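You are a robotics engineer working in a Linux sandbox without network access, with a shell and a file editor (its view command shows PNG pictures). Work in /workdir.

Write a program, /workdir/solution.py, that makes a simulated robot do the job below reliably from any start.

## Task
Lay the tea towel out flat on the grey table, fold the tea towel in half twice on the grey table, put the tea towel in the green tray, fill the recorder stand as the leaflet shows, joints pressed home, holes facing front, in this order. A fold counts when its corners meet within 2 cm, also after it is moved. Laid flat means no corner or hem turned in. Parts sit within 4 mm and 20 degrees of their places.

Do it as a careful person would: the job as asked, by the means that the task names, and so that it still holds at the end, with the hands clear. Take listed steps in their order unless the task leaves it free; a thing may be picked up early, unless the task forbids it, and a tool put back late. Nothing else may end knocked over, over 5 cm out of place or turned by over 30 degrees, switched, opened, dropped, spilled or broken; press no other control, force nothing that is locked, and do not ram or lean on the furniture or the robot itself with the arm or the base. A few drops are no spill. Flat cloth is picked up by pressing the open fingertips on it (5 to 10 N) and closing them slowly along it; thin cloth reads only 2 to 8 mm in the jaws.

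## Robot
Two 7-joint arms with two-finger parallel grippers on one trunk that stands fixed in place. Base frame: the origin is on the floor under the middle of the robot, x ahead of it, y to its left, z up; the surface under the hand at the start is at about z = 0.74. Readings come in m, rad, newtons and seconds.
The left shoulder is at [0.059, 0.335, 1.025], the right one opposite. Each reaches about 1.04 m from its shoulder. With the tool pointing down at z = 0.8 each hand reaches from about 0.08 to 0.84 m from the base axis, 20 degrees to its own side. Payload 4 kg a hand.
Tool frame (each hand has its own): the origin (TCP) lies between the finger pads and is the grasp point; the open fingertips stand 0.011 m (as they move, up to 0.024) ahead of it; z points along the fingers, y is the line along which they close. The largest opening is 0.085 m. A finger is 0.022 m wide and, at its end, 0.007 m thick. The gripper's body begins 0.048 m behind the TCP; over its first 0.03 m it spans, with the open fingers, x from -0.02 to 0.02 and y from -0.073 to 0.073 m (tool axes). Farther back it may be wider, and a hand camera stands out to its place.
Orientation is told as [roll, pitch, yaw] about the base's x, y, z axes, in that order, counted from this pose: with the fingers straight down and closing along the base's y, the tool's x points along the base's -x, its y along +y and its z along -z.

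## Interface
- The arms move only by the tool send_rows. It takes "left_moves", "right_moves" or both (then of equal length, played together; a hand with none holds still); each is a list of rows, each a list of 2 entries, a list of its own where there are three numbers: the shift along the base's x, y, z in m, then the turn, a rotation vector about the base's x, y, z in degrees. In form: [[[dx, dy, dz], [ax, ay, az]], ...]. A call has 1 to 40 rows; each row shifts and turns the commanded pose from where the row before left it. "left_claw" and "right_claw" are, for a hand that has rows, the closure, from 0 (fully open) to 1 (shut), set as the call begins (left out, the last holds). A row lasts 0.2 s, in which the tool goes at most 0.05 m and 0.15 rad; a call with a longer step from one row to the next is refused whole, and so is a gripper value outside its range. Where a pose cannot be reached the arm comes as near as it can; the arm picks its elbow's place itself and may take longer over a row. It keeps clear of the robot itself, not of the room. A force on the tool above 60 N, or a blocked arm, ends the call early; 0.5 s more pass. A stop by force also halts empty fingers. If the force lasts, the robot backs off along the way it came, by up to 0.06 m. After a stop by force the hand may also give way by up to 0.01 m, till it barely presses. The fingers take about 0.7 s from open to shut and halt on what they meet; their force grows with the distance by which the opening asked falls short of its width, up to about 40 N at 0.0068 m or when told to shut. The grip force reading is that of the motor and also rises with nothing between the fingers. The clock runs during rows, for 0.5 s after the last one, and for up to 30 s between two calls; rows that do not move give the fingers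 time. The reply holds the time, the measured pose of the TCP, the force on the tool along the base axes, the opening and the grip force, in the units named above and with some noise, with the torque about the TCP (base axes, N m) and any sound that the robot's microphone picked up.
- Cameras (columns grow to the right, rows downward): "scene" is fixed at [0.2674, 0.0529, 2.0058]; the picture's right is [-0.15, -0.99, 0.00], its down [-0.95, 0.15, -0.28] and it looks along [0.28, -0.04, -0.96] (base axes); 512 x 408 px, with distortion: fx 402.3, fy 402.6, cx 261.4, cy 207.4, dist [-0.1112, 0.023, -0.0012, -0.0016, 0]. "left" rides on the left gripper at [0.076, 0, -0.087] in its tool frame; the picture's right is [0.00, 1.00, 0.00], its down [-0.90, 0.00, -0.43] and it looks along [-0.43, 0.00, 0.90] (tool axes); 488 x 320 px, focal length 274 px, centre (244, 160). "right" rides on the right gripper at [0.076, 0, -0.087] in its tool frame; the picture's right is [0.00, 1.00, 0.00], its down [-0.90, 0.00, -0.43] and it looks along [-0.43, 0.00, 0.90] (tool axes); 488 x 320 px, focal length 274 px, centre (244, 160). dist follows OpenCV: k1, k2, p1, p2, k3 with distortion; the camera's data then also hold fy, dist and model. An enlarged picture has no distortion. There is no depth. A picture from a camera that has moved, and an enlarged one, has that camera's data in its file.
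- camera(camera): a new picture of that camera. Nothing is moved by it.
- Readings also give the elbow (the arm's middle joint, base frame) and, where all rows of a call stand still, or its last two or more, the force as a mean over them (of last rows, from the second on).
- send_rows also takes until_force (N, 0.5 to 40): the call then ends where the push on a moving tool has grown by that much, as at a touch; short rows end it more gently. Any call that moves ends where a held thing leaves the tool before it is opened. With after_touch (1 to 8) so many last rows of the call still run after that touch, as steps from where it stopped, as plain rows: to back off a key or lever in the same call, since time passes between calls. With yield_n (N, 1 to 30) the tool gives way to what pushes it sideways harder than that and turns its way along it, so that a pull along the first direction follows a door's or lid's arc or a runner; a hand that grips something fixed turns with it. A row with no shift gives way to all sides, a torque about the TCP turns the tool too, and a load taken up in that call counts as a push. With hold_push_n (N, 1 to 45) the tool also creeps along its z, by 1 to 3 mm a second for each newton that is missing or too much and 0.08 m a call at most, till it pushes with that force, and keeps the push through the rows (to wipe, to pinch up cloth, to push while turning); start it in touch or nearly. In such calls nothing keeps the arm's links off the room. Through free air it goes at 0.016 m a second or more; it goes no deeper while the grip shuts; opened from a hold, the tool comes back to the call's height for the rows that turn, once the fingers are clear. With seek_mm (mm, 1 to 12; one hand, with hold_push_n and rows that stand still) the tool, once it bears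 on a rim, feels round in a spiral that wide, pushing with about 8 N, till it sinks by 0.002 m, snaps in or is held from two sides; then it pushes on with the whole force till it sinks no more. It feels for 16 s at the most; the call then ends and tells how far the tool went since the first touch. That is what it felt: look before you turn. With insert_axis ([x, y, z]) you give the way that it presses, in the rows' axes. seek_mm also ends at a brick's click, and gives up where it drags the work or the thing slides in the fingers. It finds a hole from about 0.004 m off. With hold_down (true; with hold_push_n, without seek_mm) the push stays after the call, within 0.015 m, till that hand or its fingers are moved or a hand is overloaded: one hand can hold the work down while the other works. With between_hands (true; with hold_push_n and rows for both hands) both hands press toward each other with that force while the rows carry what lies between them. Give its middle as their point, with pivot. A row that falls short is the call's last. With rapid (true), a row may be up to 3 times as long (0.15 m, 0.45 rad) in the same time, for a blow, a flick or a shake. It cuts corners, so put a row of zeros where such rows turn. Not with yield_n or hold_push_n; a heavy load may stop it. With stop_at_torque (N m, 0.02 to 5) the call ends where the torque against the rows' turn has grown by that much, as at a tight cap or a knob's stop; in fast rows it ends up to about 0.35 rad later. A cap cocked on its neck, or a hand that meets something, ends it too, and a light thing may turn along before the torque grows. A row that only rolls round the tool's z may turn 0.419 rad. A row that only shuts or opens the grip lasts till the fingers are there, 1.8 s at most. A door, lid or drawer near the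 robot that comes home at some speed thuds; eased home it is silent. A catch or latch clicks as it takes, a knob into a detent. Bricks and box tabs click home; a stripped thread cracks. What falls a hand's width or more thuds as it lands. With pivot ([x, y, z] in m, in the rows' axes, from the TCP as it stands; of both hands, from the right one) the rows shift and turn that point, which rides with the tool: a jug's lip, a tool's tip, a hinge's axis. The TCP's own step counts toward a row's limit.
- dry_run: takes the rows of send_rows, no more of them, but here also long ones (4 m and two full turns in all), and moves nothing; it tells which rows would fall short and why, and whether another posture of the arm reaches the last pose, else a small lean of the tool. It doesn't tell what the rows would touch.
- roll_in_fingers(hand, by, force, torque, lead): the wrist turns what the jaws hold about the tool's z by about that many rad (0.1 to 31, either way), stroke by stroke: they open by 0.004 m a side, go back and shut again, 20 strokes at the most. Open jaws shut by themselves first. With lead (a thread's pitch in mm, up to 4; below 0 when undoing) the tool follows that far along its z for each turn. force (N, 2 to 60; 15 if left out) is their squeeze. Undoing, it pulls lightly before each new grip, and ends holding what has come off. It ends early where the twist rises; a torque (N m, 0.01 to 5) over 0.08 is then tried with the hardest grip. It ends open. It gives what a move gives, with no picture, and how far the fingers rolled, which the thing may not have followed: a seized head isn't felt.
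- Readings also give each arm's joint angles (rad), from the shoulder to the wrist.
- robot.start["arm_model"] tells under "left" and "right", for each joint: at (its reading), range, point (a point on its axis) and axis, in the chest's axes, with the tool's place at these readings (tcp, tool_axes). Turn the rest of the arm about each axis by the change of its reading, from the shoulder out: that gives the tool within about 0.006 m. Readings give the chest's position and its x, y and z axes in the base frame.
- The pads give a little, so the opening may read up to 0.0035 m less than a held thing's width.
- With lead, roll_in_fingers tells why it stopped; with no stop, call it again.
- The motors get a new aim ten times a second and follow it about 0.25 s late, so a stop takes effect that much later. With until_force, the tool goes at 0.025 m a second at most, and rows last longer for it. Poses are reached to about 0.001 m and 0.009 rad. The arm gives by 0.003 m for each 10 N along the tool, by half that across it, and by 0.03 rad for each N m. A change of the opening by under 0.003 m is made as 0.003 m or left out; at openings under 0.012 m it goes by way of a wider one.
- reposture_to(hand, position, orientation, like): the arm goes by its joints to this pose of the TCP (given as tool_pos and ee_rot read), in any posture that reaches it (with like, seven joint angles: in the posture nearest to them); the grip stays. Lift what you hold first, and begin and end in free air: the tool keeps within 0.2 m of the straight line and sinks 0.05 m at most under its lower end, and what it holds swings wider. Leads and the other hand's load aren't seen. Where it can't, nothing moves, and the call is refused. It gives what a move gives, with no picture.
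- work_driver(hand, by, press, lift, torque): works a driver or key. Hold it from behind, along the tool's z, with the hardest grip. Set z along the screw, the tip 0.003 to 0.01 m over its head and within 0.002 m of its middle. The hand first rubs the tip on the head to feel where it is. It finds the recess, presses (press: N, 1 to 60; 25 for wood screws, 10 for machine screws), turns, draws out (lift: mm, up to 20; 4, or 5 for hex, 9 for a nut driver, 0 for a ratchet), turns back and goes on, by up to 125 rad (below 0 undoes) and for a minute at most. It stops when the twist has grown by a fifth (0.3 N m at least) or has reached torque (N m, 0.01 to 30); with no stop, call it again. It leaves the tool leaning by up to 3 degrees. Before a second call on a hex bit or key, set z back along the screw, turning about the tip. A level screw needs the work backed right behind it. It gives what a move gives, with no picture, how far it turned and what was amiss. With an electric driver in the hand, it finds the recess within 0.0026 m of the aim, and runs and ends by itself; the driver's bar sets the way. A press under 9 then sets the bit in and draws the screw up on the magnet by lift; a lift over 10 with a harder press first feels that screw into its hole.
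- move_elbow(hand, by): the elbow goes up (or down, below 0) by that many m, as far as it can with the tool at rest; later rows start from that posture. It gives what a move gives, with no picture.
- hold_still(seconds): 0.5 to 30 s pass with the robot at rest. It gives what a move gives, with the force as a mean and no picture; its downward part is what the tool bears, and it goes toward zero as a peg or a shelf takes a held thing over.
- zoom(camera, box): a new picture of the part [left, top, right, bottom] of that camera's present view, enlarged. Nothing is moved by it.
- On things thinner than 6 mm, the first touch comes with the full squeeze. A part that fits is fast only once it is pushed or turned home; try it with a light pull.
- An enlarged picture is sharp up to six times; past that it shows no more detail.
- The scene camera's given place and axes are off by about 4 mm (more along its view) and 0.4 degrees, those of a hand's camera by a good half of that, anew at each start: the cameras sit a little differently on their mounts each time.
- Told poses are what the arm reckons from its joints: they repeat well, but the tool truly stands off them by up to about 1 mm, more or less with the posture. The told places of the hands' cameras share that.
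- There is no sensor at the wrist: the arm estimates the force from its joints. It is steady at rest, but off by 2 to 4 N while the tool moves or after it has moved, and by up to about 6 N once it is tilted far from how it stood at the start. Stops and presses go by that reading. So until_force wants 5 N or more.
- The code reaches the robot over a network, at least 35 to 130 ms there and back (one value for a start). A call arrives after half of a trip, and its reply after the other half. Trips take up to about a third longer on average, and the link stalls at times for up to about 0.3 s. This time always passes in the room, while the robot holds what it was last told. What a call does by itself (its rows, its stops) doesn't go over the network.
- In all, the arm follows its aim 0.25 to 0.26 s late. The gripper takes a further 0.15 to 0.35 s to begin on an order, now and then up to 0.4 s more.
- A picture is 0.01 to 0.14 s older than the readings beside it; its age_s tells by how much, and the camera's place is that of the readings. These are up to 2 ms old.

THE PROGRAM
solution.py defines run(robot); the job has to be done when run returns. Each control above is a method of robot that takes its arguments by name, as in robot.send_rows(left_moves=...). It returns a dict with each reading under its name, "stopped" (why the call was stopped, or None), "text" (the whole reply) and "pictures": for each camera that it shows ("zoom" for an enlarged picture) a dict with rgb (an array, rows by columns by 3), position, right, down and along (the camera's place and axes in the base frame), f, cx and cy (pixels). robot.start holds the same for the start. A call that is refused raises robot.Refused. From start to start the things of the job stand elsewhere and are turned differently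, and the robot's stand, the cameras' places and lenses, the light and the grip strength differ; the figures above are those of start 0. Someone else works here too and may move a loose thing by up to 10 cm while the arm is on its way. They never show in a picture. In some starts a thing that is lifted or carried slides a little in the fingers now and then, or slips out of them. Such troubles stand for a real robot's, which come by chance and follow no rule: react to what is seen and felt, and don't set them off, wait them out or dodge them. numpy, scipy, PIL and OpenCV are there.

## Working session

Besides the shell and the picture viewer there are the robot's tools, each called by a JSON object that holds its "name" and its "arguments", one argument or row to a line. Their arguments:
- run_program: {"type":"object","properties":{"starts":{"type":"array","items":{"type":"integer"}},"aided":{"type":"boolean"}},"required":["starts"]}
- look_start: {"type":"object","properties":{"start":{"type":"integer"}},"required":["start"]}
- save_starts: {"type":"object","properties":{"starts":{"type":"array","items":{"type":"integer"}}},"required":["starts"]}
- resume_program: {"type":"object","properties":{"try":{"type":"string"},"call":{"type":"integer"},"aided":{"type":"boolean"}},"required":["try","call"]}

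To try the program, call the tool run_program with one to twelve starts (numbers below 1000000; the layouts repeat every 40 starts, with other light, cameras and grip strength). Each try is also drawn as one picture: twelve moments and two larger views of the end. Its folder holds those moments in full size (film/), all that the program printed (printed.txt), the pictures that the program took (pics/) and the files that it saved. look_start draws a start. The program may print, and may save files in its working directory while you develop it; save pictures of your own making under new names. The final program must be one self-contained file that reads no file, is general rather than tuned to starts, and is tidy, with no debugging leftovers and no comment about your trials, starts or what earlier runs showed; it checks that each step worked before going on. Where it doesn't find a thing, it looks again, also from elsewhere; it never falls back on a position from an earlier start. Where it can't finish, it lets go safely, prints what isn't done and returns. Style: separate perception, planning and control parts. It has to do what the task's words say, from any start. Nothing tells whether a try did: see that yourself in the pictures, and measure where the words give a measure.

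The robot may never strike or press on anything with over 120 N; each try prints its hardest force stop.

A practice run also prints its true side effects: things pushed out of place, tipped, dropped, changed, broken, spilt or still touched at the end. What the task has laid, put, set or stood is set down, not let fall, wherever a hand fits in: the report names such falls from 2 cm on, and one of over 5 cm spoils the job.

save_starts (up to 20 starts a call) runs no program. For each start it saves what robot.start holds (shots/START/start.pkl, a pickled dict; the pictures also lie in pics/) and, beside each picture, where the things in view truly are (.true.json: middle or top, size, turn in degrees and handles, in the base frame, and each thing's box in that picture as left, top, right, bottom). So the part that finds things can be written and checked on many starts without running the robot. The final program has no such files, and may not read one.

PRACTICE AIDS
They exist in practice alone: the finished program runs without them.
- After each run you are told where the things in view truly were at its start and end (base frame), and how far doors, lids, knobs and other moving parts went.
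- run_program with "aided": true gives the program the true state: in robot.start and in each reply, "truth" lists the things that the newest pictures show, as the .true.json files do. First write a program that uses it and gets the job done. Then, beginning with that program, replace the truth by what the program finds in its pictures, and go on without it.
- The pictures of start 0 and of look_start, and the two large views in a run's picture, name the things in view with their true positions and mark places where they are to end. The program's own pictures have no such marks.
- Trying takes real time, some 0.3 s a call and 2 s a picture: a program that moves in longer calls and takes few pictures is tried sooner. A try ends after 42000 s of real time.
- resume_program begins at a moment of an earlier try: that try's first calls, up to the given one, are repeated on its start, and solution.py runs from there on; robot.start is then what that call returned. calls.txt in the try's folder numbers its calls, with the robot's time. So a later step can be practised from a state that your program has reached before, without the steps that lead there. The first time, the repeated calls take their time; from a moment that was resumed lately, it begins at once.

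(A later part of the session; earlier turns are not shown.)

View /workdir/view/a.png

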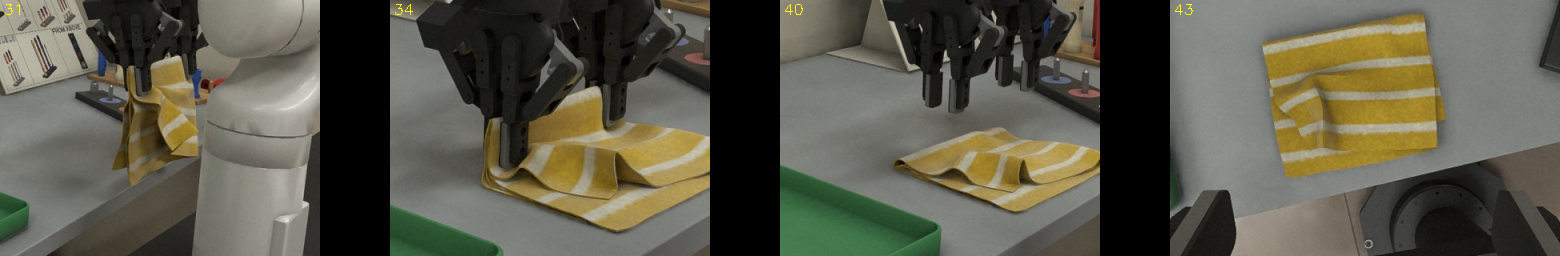

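```bash
cd /workdir; ls; wc -l src/*.py
```

```text
__pycache__
dev
pics
runs
shots
solution.py
src
start0
view
    89 src/00_head.py
   132 src/10_picture.py
   176 src/20_scene.py
   142 src/30_towel.py
   254 src/40_parts.py
   254 src/50_reach.py
    54 src/55_scene.py
   162 src/60_cloth.py
   149 src/65_grasps.py
   124 src/70_arms.py
    62 src/75_survey.py
   207 src/80_towel.py
   300 src/90_recorder.py
  2105 total
```

```bash
cd /workdir; cat src/80_towel.py
```

```text
STANDBY = Pose([0.42, -0.37, 1.1], 180)
PRESS, FIRM_PRESS = 7, 18


class TowelJob(Worker):
    """Lays the towel out, folds it twice and puts it in the tray."""

    def __init__(self, arms, scene):
        super().__init__(arms, scene)
        self.lane = towel_lane(scene)
        self.place = self.lane.world([0.25, -0.04])

    def see(self, size=0.6, distance=0.52):
        """Looks at the towel from above, and again where it is if it is not in the middle of the picture."""
        self.travel('right', STANDBY)
        elsewhere = [self.scene.table.world([-0.05, y]) for y in (0.05, 0.3, -0.15)]
        for _ in range(5):
            target = at_height(self.place - 0.1 * size * self.lane.axes[0], CLOTH_Z)
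            above = self.look('left', target, 180, 0, distance, size)
            towel = above and Towel([above], Frame(self.place, self.lane.angle))
            if towel and towel.area > 0.01:
                self.place = towel.centre
                if above.shows(above.pixels(at_height(self.place + 1.04 * (towel.outline - self.place), CLOTH_Z))).all():
                    log('SEE', towel.area, self.arms.truth.get('tea towel'))  # DBG
                    return towel
            elif elsewhere:
                self.place = elsewhere.pop(0)
            size, distance = 0.6, 0.54
        raise Trouble('the towel was not found')

    def see_from_aside(self, towel):
        pose, target, turn = self.arms.pose('left'), at_height(towel.centre, CLOTH_Z), turned([1, 0, 0], -16)
        self.arms.go({'left': Pose.of(target + turn @ (pose.p - target), turn @ pose.axes)})
        towel.aside = self.arms.close_up('left', target, 0.5)

    def slide_tray(self, goal):
        """Slides the tray by its rim, first across the table and then along it, or back the same way."""
        self.travel('right', STANDBY)
        table = self.scene.table
        for _ in range(4):
            tray = self.see_tray()
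            if length(tray.origin - goal.origin) < 0.015 and abs(tray.angle - goal.angle) < 6:
                return
            inner, outer = sorted((table.local(frame.origin) for frame in (tray, goal)), key=lambda place: place[1])
            poses = tray_slide([tray, Frame(table.world([inner[0], outer[1]]), table.angle), goal])
            self.travel('left', poses[0].backed(0.05), but='tray', opening=0.03)
            if not self.arms.move({'left': poses[0]}, until_force=10):
                self.arms.stay(['left'], opening=0)
                if self.arms.gap('left') > 0.0008:
                    self.arms.move(*({'left': pose} for pose in poses[1:]), step=0.02)
                self.arms.stay(['left'], opening=0.02)
            self.lift_off(['left'])
        raise Trouble('the tray did not slide')

    def see_tray(self):
        for place, distance in ((self.scene.tray.origin, 0.48), (self.scene.table.world([-0.08, 0.38]), 0.58)):
            picture = self.look('left', at_height(place, TABLE_Z), 180, 0, distance)
            tray = picture and find_tray([picture], self.scene.table)
            log('tray', tray, self.arms.truth.get('green tray'))  # DBG
            if tray:
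                self.scene.tray = tray
                return tray
        raise Trouble('the tray was not found')

    def lift_off(self, hands):
        self.arms.move({hand: self.arms.pose(hand).backed(0.06) for hand in hands}, step=0.02)

    def press(self, poses, opening, force=PRESS):
        """Brings the fingertips down on the cloth and presses."""
        poses = {hand: pose.backed(finger_reach(opening) - finger_reach(0)) for hand, pose in poses.items()}
        apart = poses['left'].p - poses.get('right', STANDBY).p
        above = {hand: pose.backed(0.08) for hand, pose in poses.items()}
        self.travel('left', above['left'].shifted(unit(apart) * max(0, 0.26 - length(apart))), opening=opening)
        if 'right' in poses:
            self.travel('right', above['right'], hand_balls(opening), opening=opening)
        self.arms.move(above, poses, step=0.025)
        if not self.arms.arrived(poses, 0.02):
            raise Trouble('a hand did not get down to the towel')
        self.arms.stay(poses, 3, hold_push_n=force)

    def shift(self, ways, **options):
        self.arms.send({hand: [[[*(way / 2), 0], [0, 0, 0]]] * 2 for hand, way in ways.items()}, **options)

    def shut(self, hands, force=PRESS, to=0.0):
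        for opening in (*np.arange(self.arms.gap('left') - 0.011, max(to + 0.004, 0.013), -0.011), to):
            self.arms.stay(hands, 2, opening=opening, hold_push_n=force)

    def unpinch(self, hands, opening):
        for part in (0.5, 1):
            self.arms.stay(hands, 1, opening=part * opening, hold_push_n=FIRM_PRESS)

    def slide(self, legs, opening):
        self.press(legs[0], opening)
        sunk = {hand: self.arms.pose(hand).p - legs[0][hand].p for hand in HANDS}
        self.arms.move(*({hand: leg[hand].shifted(sunk[hand]) for hand in HANDS} for leg in legs[1:]), step=0.012,
                       hold_push_n=PRESS)
        self.lift_off(HANDS)

    def straighten(self, legs):
        self.slide(legs, 0)
        self.place = self.lane.world([self.lane.local(self.place)[0], 0])

    def span(self):
        return np.subtract(*(self.arms.pose(hand).backed(-FINGERTIP).p[:2] for hand in HANDS))

    def stretch(self, widest):
        """Draws the hands apart until the cloth between them is taut; returns how far apart they are then."""
        along, pulls = unit(self.span()), []
        while length(self.span()) < widest:
            self.shift({hand: SIDE[hand] * 0.0025 * along for hand in HANDS})
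            pulls.append((self.arms.force('right') - self.arms.force('left'))[:2] @ along)
            if pulls[-1] - min(pulls) > 5 or len(pulls) > 30:
                break
        log('stretch', length(self.span()), np.array(pulls))  # DBG
        self.shift({hand: -SIDE[hand] * 0.0025 * along for hand in HANDS})
        return length(self.span())

    def lay_out(self, hem, pinches):
        """Lifts the towel by two tips until it hangs free, and draws it out along the lane."""
        lane, along = self.lane, unit(hem.across)
        self.press(pinches, PINCH_OPENING)
        self.shift({hand: -SIDE[hand] * 0.009 * along for hand in HANDS}, hold_push_n=PRESS)
        self.shut(HANDS)
        grips = lambda width: {hand: (SIDE[hand] * width / 2, hem.laid_yaw(hand)) for hand in HANDS}
        x = np.clip(lane.local(self.place)[0], 0.1, 0.3)
        self.arms.go({hand: pose.backed(0.05) for hand, pose in ((hand, self.arms.pose(hand)) for hand in HANDS)},
                     *carrying(lane, grips(min(length(self.span()), 0.19)), [(x, 0.22), (x, 0.41)]), step=0.03)
        held = grips(self.stretch(0.25))
        inset = CORNER_INSET / np.sqrt(2)
        if hem.way > 0:
            end, way = HEM_MARGIN + TOWEL_SIZE[0] - inset, [(-0.025, 0.41), (-0.025, 0.3)]
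        else:
            end, way = HEM_MARGIN + inset, [(0.48, 0.41)]
        way += list(np.linspace(way[-1], (end - 0.09 * hem.way, 0.05), 4)[1:])
        down = {hand: pinch_pose(hand, lane.world([end - 0.01 * hem.way, y]), lane.angle + yaw - 90, lane.angle + yaw)
                for hand, (y, yaw) in held.items()}
        legs = carrying(lane, held, way)
        self.arms.go(legs[0], step=0.025)
        self.arms.stay(HANDS, 3)
        self.arms.keep('scene', self.arms.robot.camera(camera='scene'))  # DBG
        self.arms.go(*legs[1:], down, step=0.025)
        self.arms.stay(HANDS, 3, hold_push_n=5)
        for part in (0.5, 1):
            self.shift({hand: heading(lane.angle + SIDE[hand] * (90 - 45 * hem.way)) * PINCH_OPENING / 4 for hand in HANDS},
                       opening=part * PINCH_OPENING, hold_push_n=5)
        self.lift_off(HANDS)
        self.place = lane.world([HEM_MARGIN + TOWEL_SIZE[0] / 2, 0])

    def fold(self, left, right, hang, way, opening, force=16):
        """Pinches the towel at both ends of its middle line, lifts it so that the halves hang together, and lays it down."""
        crease = Frame((left + right) / 2, bearing(left - right) - 90)
        legs = folding(crease, length(left - right), hang + 0.04, self.lane, way, self.scene.obstacles())
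        self.press(legs[0], opening, force)
        self.shut(HANDS, force, 0.016)
        self.arms.move({hand: pose.backed(0.012) for hand, pose in legs[0].items()}, step=0.01)
        self.arms.stay(HANDS, opening=opening)
        self.spy()  # DBG
        self.arms.move({hand: pose.backed(finger_reach(opening) - finger_reach(0)) for hand, pose in legs[0].items()}, step=0.01)
        self.arms.stay(HANDS, 3, hold_push_n=force)
        self.shut(HANDS, force)
        self.arms.go(*legs[1:7], step=0.02)
        self.arms.stay(HANDS, 3)
        self.spy()  # DBG
        self.arms.go(*legs[7:], step=0.015)
        self.spy()  # DBG
        if way[-1][1] < 0.02:
            self.arms.stay(HANDS, 3, hold_push_n=PRESS)
            self.arms.move({hand: self.arms.pose(hand).backed(0.008) for hand in HANDS})
        self.arms.stay(HANDS, opening=0.04 if way[-1][1] > 0.03 else 0.024)
        self.lift_off(HANDS)
        self.place = self.lane.world([way[-1][0] + 0.01 - hang / 2, 0])

    def turn(self, sheet, goal):
        far, left, near, right = sheet.middles
        way = np.linspace((*sheet.corners.mean(0), bearing(far - near)), (*goal.origin, goal.angle), 7)
        legs = two_handed([(Frame(row[:2], row[2]), TOUCHING) for row in way], 0.21, self.scene.obstacles())
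        self.slide(legs, FOLD_OPENING)
        self.place = goal.origin

    def spy(self):  # DBG
        arms = self.arms; r = arms.robot; c = r.camera(camera='scene')['pictures']['scene']; arms.calls += 1  # DBG
        d = (arms.pose('left').p + arms.pose('right' if arms.gap('right') < .02 else 'left').p) / 2; d[2] = (d[2] + .74) / 2; h = d[2] - .66; d = d - c['position']  # DBG
        u, v = np.array([c['cx'], c['cy']]) + c['f'] * np.array([d @ c['right'], d @ c['down']]) / (d @ c['along']); h *= c['f'] / (d @ c['along']); H, W = c['rgb'].shape[:2]  # DBG
        with contextlib.suppress(Exception): arms.keep('scene', r.zoom(camera='scene', box=[int(np.clip(a, 0, m)) for a, m in zip((u - 1.3 * h, v - h, u + 1.3 * h, v + h), (W, H, W, H))]))  # DBG

    def spread(self):
        straight = False
        for _ in range(5):
            towel = self.see()
            if towel.area > 0.95 * TOWEL_SIZE.prod():
                return
            self.see_from_aside(towel)
            obstacles = self.scene.obstacles()
            for merit, first, last in towel.hems():
                hem = Hem.of(first, last, self.lane)
                pinches, legs = hem.pinches(self.lane, obstacles), None if straight else hem.straightening(self.lane, obstacles)
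                log('hem', merit, hem, pinches, legs and legs[0])  # DBG
                if legs and not (pinches and length(hem.across) > 0.28):
                    self.straighten(legs)
                    straight = True
                    break
                if pinches:
                    self.lay_out(hem, pinches)
                    straight = False
                    break
```

```bash
cd /workdir; cat src/70_arms.py src/60_cloth.py
```

```text
# ============================================================================
# Control
# ============================================================================

STILL = [[0, 0, 0], [0, 0, 0]]


class Arms:
    """Moves the hands through poses and takes their pictures."""

    def __init__(self, robot):
        self.robot, self.now = robot, robot.start
        self.mount = {hand: np.zeros(6) for hand in HANDS}
        self.grey = {hand: None for hand in HANDS}
        self.samples = {hand: [] for hand in HANDS}
        self.chains = {hand: Chain(robot.start['arm_model'][hand], robot.start['chest position']) for hand in HANDS}
        self.walls = room_blocks(Frame(np.array([1.0, 0.12]), 0))
        self.heard = ''
        self.calls = 0  # DBG

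    def pose(self, hand):
        axes = Rotation.from_euler('xyz', self.now[hand + '_ee_rot']).as_matrix() @ DOWN_AXES
        pose = Pose.of(self.now[hand + '_tool_pos'], axes)
        roll = np.degrees(self.now[hand + '_joint angles'][6])
        return Pose.of(pose.p, axes, middle_yaw(hand, pose) - SIDE[hand] * roll)

    def gap(self, hand):
        return self.now[hand + '_finger_gap']

    def force(self, hand):
        return np.array(self.now[hand + '_ft_force'])

    def rows(self, legs, step):
        """Rows that take the hands together through legs, each a dict of poses by hand."""
        at = {hand: self.pose(hand) for hand in legs[0]}
        rows = {hand: [] for hand in at}
        for leg in legs:
            count = int(max(max(length(leg[h].p - at[h].p) / step, at[h].turn_to(leg[h]) / 8) for h in at)) + 1
            for hand in at:
                way = [at[hand].toward(leg[hand], t) for t in np.linspace(0, 1, count + 1)]
                rows[hand] += [[(b.p - a.p).tolist(), Rotation.from_matrix(b.axes @ a.axes.T).as_rotvec(degrees=True).tolist()]
                               for a, b in zip(way, way[1:])]
            at = leg
        return rows

    def send(self, rows, opening=None, **options):
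        for first in range(0, len(next(iter(rows.values()))), 40):
            moves = {hand + '_moves': own[first:first + 40] for hand, own in rows.items()}
            claws = {hand + '_claw': float(np.clip(1 - opening / WIDEST, 0, 1)) for hand in rows if opening is not None}
            self.now = self.robot.send_rows(**moves, **claws, **options)
            self.heard += str(self.now.get('heard') or '')
            self.calls += 1; self.truth = {**getattr(self, 'truth', {}), **{t['name']: t for t in self.now.get('truth') or []}}  # DBG
            log(f"   #{self.calls} t{self.now['time_s']:.0f}", *[f"{h[0]}{self.pose(h)} F{self.now[h + '_ft_force']} g{self.gap(h)} e{np.round(self.now[h + '_elbow'], 2).tolist()}" for h in rows], *options.values(), self.now.get('heard', ''), (self.now['stopped'] or '').split(':')[-1][:50], *[l for l in self.now['text'].splitlines() if 'leant' in l or 'first touch' in l])  # DBG
            if getattr(self, 'watch', 0): log('      C', *[(np.array(t['own_corners']) * 1000 - [0, 0, 740]).round().astype(int).tolist() + [t['top_z']] for t in self.now.get('truth') or [] if t['name'] == 'tea towel'])  # DBG
            if self.now['stopped']:
                break
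        return self.now['stopped']

    def move(self, *legs, step=0.045, rest=0, **options):
        """Moves through the legs; returns why the move was stopped, if it was."""
        return self.send({hand: rows + [STILL] * rest for hand, rows in self.rows(legs, step).items()}, **options)

    def arrived(self, leg, within=0.006):
        return all(length(self.pose(hand).p - pose.p) < within and self.pose(hand).turn_to(pose) < 600 * within
                   for hand, pose in leg.items())

    def go(self, *legs, step=0.045, **options):
        """A move through free air that has to arrive; an elbow that swings aside is raised on the way."""
        rows, raised = self.rows(legs, step), False
        while any(rows.values()):
            safe = {hand: self.chains[hand].safe_rows(self.now[hand + '_joint angles'], own, self.walls)
                    for hand, own in rows.items()}
            hand = min(safe, key=safe.get)
            count = max(safe[hand], raised)
            if count and self.send({hand: own[:count] for hand, own in rows.items()}, **options):
                raise Trouble(self.now['stopped'])
            rows = {hand: own[count:] for hand, own in rows.items()}
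            if rows[hand]:
                self.raise_elbow(hand)
                raised = True
        if not self.arrived(legs[-1]):
            if not self.arrived(legs[-1], 0.03) or self.move(legs[-1], step=step) or not self.arrived(legs[-1]):
                log('SHORT', legs[-1], [l for l in self.now['text'].splitlines() if 'short' in l])  # DBG
                raise Trouble('a hand did not get where it was sent')

    def raise_elbow(self, hand):
        pose = dict(position=self.now[hand + '_tool_pos'], orientation=self.now[hand + '_ee_rot'])
        with contextlib.suppress(self.robot.Refused):
            for angles in self.chains[hand].untwisting(self.now[hand + '_joint angles']):
                self.calls += 1; t0 = self.now['time_s']; q0 = self.now[hand + '_joint angles']  # DBG
                self.now = self.robot.reposture_to(hand=hand, like=angles.tolist(), **pose)
                log('   elbow', hand, q0[2], angles[2], np.abs(angles - self.now[hand + '_joint angles']).max(), 'dev', length(self.chains[hand].joints((angles + q0) / 2)[0][7] - self.chains[hand].joints(angles)[0][7]), self.now['time_s'] - t0)  # DBG

    def stay(self, hands, rows=1, **options):
        return self.send({hand: [STILL] * rows for hand in hands}, **options)

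    def tune(self, hand, pictures):
        """Learns from these pictures and earlier ones how a camera sits and how it shows grey."""
        self.samples[hand] = self.samples[hand][:5] + pictures
        self.mount[hand] = mount_error(self.samples[hand])
        self.grey[hand] = table_grey(self.samples[hand][:5])

    def tuned(self, hand, data):
        return Picture(data, self.mount[hand], self.grey[hand])

    def picture(self, hand):
        reply = self.robot.camera(camera=hand)
        self.keep(hand, reply)  # DBG
        return self.tuned(hand, reply['pictures'][hand])

    def close_up(self, hand, target, size):
        """An enlarged picture that shows at least `size` about the target."""
        seen = (self.pose(hand).local(target) - CAMERA_IN_TOOL) @ turned([0, -1, 0], CAMERA_TILT)
        half = PICTURE_SIZE / 2 * np.clip(FOCAL * size / seen[2] / PICTURE_SIZE[1], 1 / 6, 1)
        middle = np.clip(PICTURE_SIZE / 2 + FOCAL * np.array([seen[1], -seen[0]]) / seen[2], half, PICTURE_SIZE - half)
        reply = self.robot.zoom(camera=hand, box=[round(value) for value in (*(middle - half), *(middle + half))])
        self.keep(hand, reply)  # DBG
        return self.tuned(hand, reply['pictures']['zoom'])

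    def keep(self, hand, reply):  # DBG
        self.calls += 1; self.truth = {**getattr(self, 'truth', {}), **{t['name']: t for t in reply.get('truth') or []}}  # DBG
        KEEP.append(dict(next(iter(reply['pictures'].values())), hand=hand, call=self.calls, truth=self.truth, mount=self.mount.get(hand), grey=self.grey.get(hand), poses={h: (self.pose(h).p, self.pose(h).yaw, self.pose(h).lean, self.gap(h)) for h in HANDS}))  # DBG


FINGERTIP = 0.022
TOUCH_Z = TABLE_Z + 0.029
PINCH_OPENING = 0.052
CORNER_INSET = 0.042
CREASE_INSET = 0.02
FOLD_OPENING = 0.062
TIP_INSET = 0.018
HEM_MARGIN = 0.03
TOUCHING = TOUCH_Z - TABLE_Z - FINGERTIP


def towel_lane(scene):
    """The frame, on the table's front edge, of a strip beside the stand and the leaflet that takes the open towel."""
    table = scene.table
    things = ((scene.stand, STAND_SIZE), (scene.leaflet, LEAFLET_SIZE + 0.02), (scene.board, BOARD_SIZE + 0.08))
    free_from = max(table.local(frame.corners(size))[:, 1].max() for frame, size in things)
    for margin in (0.07, 0.055, 0.04):
        lane = Frame(table.world([-TABLE_SIZE[0] / 2, free_from + margin + TOWEL_SIZE[1] / 2]), table.angle)
        if length(lane.world(TOWEL_SIZE * [1, -0.42]) - SHOULDER['right'][:2]) < 0.77:
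            break
    return lane


def tray_berth(table):
    """Where the tray waits, at the table's front left, while the towel needs the room."""
    return Frame(table.world((TABLE_SIZE - TRAY_SIZE - [0.05, 0.03]) * [-0.5, 0.5]), table.angle)


def tray_slide(frames):
    """Poses of the left hand on the tray's left rim, all with one lean, for the tray in each of the frames."""
    for lean in sorted(range(-30, 45, 2), key=abs):
        poses = [Pose(at_height(frame.world([0, TRAY_SIZE[1] / 2 - 0.0015]), TRAY_RIM_Z + 0.007), frame.angle + 180,
                      lean * heading(frame.angle)) for frame in frames]
        if all(in_reach('left', pose) and in_reach('left', pose.backed(0.05)) for pose in poses):
            return poses
    raise Trouble('the tray is out of reach')


def arm_balls(hand, pose, opening):
    """Balls that fill the forearm and the hand, save the fingertips."""
    wrist, balls = pose.backed(WRIST_TO_TCP).p, hand_balls(opening)
    forearm = [[*(wrist - far * forearm_to(wrist - SHOULDER[hand])), 0.046] for far in np.arange(0, FOREARM, 0.04)]
    return np.concatenate([placed(balls[balls[:, 2] < -0.01], pose), forearm])


def room_for(hand, pose, opening, obstacles):
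    """The clearance of the arm in the pose and on the way down to it."""
    balls = arm_balls(hand, pose, opening)
    return clearance(np.concatenate([balls, balls - 0.07 * np.r_[pose.axes[:, 2], 0]]), obstacles)


def room_between(leg, opening):
    left, right = (arm_balls(hand, leg[hand], opening) for hand in HANDS)
    return float((np.linalg.norm(left[:, None, :3] - right[:, :3], axis=2) - left[:, 3:] - right[:, 3]).min())


def pinch_pose(hand, place, jaw_line, near_yaw, obstacles=()):
    """A pose with both fingertips on the table, either side of the place along the line; None if there is none."""
    yaw = near_yaw + wrap(jaw_line + 90 - near_yaw, 90)
    for lean in sorted(range(-34, 35, 2), key=abs):
        pose = Pose(at_height(place, TOUCH_Z), yaw, lean * heading(yaw))
        if in_reach(hand, pose) and room_for(hand, pose, PINCH_OPENING, obstacles) > 0.008:
            return pose
    return None


def tip_pose(hand, point, yaw, obstacles=(), ways=(0,)):
    """A pose with the shut fingertips at the point, leaned no more than need be; None if there is none."""
    outward = bearing(np.asarray(point) - SHOULDER[hand])
    for lean, way in itertools.product(sorted(range(-50, 71, 2), key=abs), ways):
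        pose = Pose(point, yaw, lean * heading(outward + way)).backed(FINGERTIP)
        if in_reach(hand, pose) and (not obstacles or room_for(hand, pose, 0, obstacles) > 0.015):
            return pose
    return None


@dataclass(eq=False)
class Hem:
    """Two tips of the towel, by the hand that takes each; `way` is 1 if it is drawn away from the robot, else -1."""
    corners: dict
    way: int

    @staticmethod
    def of(first, last, lane):
        facing = wrap(bearing(last.tip - first.tip) - 90 - lane.angle)
        return Hem({'right': first, 'left': last}, 1) if -75 < facing < 105 else Hem({'left': first, 'right': last}, -1)

    @property
    def across(self):
        return self.corners['left'].tip - self.corners['right'].tip

    def laid_yaw(self, hand):
        return 180 - 45 * SIDE[hand] * self.way

    def pinches(self, lane, obstacles):
        """Poses that pinch the two tips along their diagonals; None if one of them cannot be reached."""
        askew = wrap(bearing(self.across) - 90 - lane.angle)
        poses = {hand: pinch_pose(hand, corner.tip + CORNER_INSET * heading(corner.inward), corner.inward,
                                  lane.angle + self.laid_yaw(hand) + askew, obstacles) for hand, corner in self.corners.items()}
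        return None if None in poses.values() else poses

    def straightening(self, lane, obstacles):
        """Legs for two fingertips that press on the tips and draw the hem straight across the lane; None if there are none."""
        places = {hand: corner.tip + (TIP_INSET + min(corner.height, 0.02) / 2) * heading(corner.inward)
                  for hand, corner in self.corners.items()}
        across, foremost = places['left'] - places['right'], self.way * max(self.way * lane.local(p)[0] for p in places.values())
        start = np.r_[(places['left'] + places['right']) / 2, lane.angle + wrap(bearing(across) - 90 - lane.angle), length(across)]
        end = np.r_[lane.world([np.clip(foremost + 0.02 * self.way, 0.04, 0.38), 0]), lane.angle, TOWEL_SIZE[1] - 0.04]
        legs = []
        for x, y, angle, width in np.linspace(start, end, 5):
            points = {hand: at_height(Frame(np.array([x, y]), angle).world([0, SIDE[hand] * width / 2]), TOUCH_Z - FINGERTIP)
                      for hand in HANDS}
            legs.append({hand: tip_pose(hand, point, angle + 180, obstacles, (0, -30, 30)) for hand, point in points.items()})
        return None if any(None in leg.values() for leg in legs) else legs


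def holding(frame, height, grips, obstacles):
    """Poses on a frame's y axis, tipped about it no more than need be; `grips` holds each hand's y, yaw and lean along y."""
    for pitch in sorted(range(-36, 37, 3), key=abs) if height > TOUCHING else [0]:
        leg = {}
        for hand, (y, yaw, lean) in grips.items():
            pose = Pose(at_height(frame.world([0, y]), TABLE_Z + FINGERTIP + height), frame.angle + yaw, lean * frame.axes[1])
            leg[hand] = Pose.of(pose.p, turned(at_height(frame.axes[1], 0.0), pitch) @ pose.axes, pose.yaw)
        if all(in_reach(*item) for item in leg.items()) and (len(leg) == 1 or room_between(leg, FOLD_OPENING) > 0.02) \
                and all(room_for(*item, FOLD_OPENING, obstacles) > 0.012 for item in leg.items()):
            return leg
    return None


def folding(crease, width, top, lane, way, obstacles):
    """Legs that pinch the ends of a crease, lift it and take it along a way of (x, height) in the lane; None if there are none."""
    inward = -0.07 * crease.axes[0] * (crease.origin[0] > 0.5)
    across = np.linspace((*(crease.origin + inward), crease.angle), (*lane.world([way[0][0], 0]), lane.angle), 5)
    stations = [(crease, TOUCHING), (crease, 0.05), *((Frame(row[:2], row[2]), top) for row in across),
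                *((Frame(lane.world([x, 0]), lane.angle), height) for x, height in way)]
    return two_handed(stations, width, obstacles)


def two_handed(stations, width, obstacles):
    """Legs for hands that hold cloth `width` apart on the y axis of a moving frame without twisting it; None if there are none."""
    for right_lean, left_lean, left_yaw, right_yaw in itertools.product((0, 8, 16), (0, -8, 8), (270, 90), (90, 270)):
        legs = []
        for frame, height in stations:
            y = width / 2 - 0.002 * (height > TOUCHING)
            legs.append(holding(frame, height, {'left': (y, left_yaw, left_lean), 'right': (-y, right_yaw, right_lean)}, obstacles))
            if legs[-1] is None:
                break
        else:
            return legs
    return None


def carrying(frame, grips, way):
    """Legs that take cloth along a way of (x, height) in a frame; `grips` holds each hand's y and yaw in it."""
    legs = [{hand: tip_pose(hand, at_height(frame.world([x, y]), TABLE_Z + height), frame.angle + yaw)
             for hand, (y, yaw) in grips.items()}
            for x, height in way]
    if any(None in leg.values() for leg in legs):
        raise Trouble('the towel cannot be carried there')
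    return legs
```

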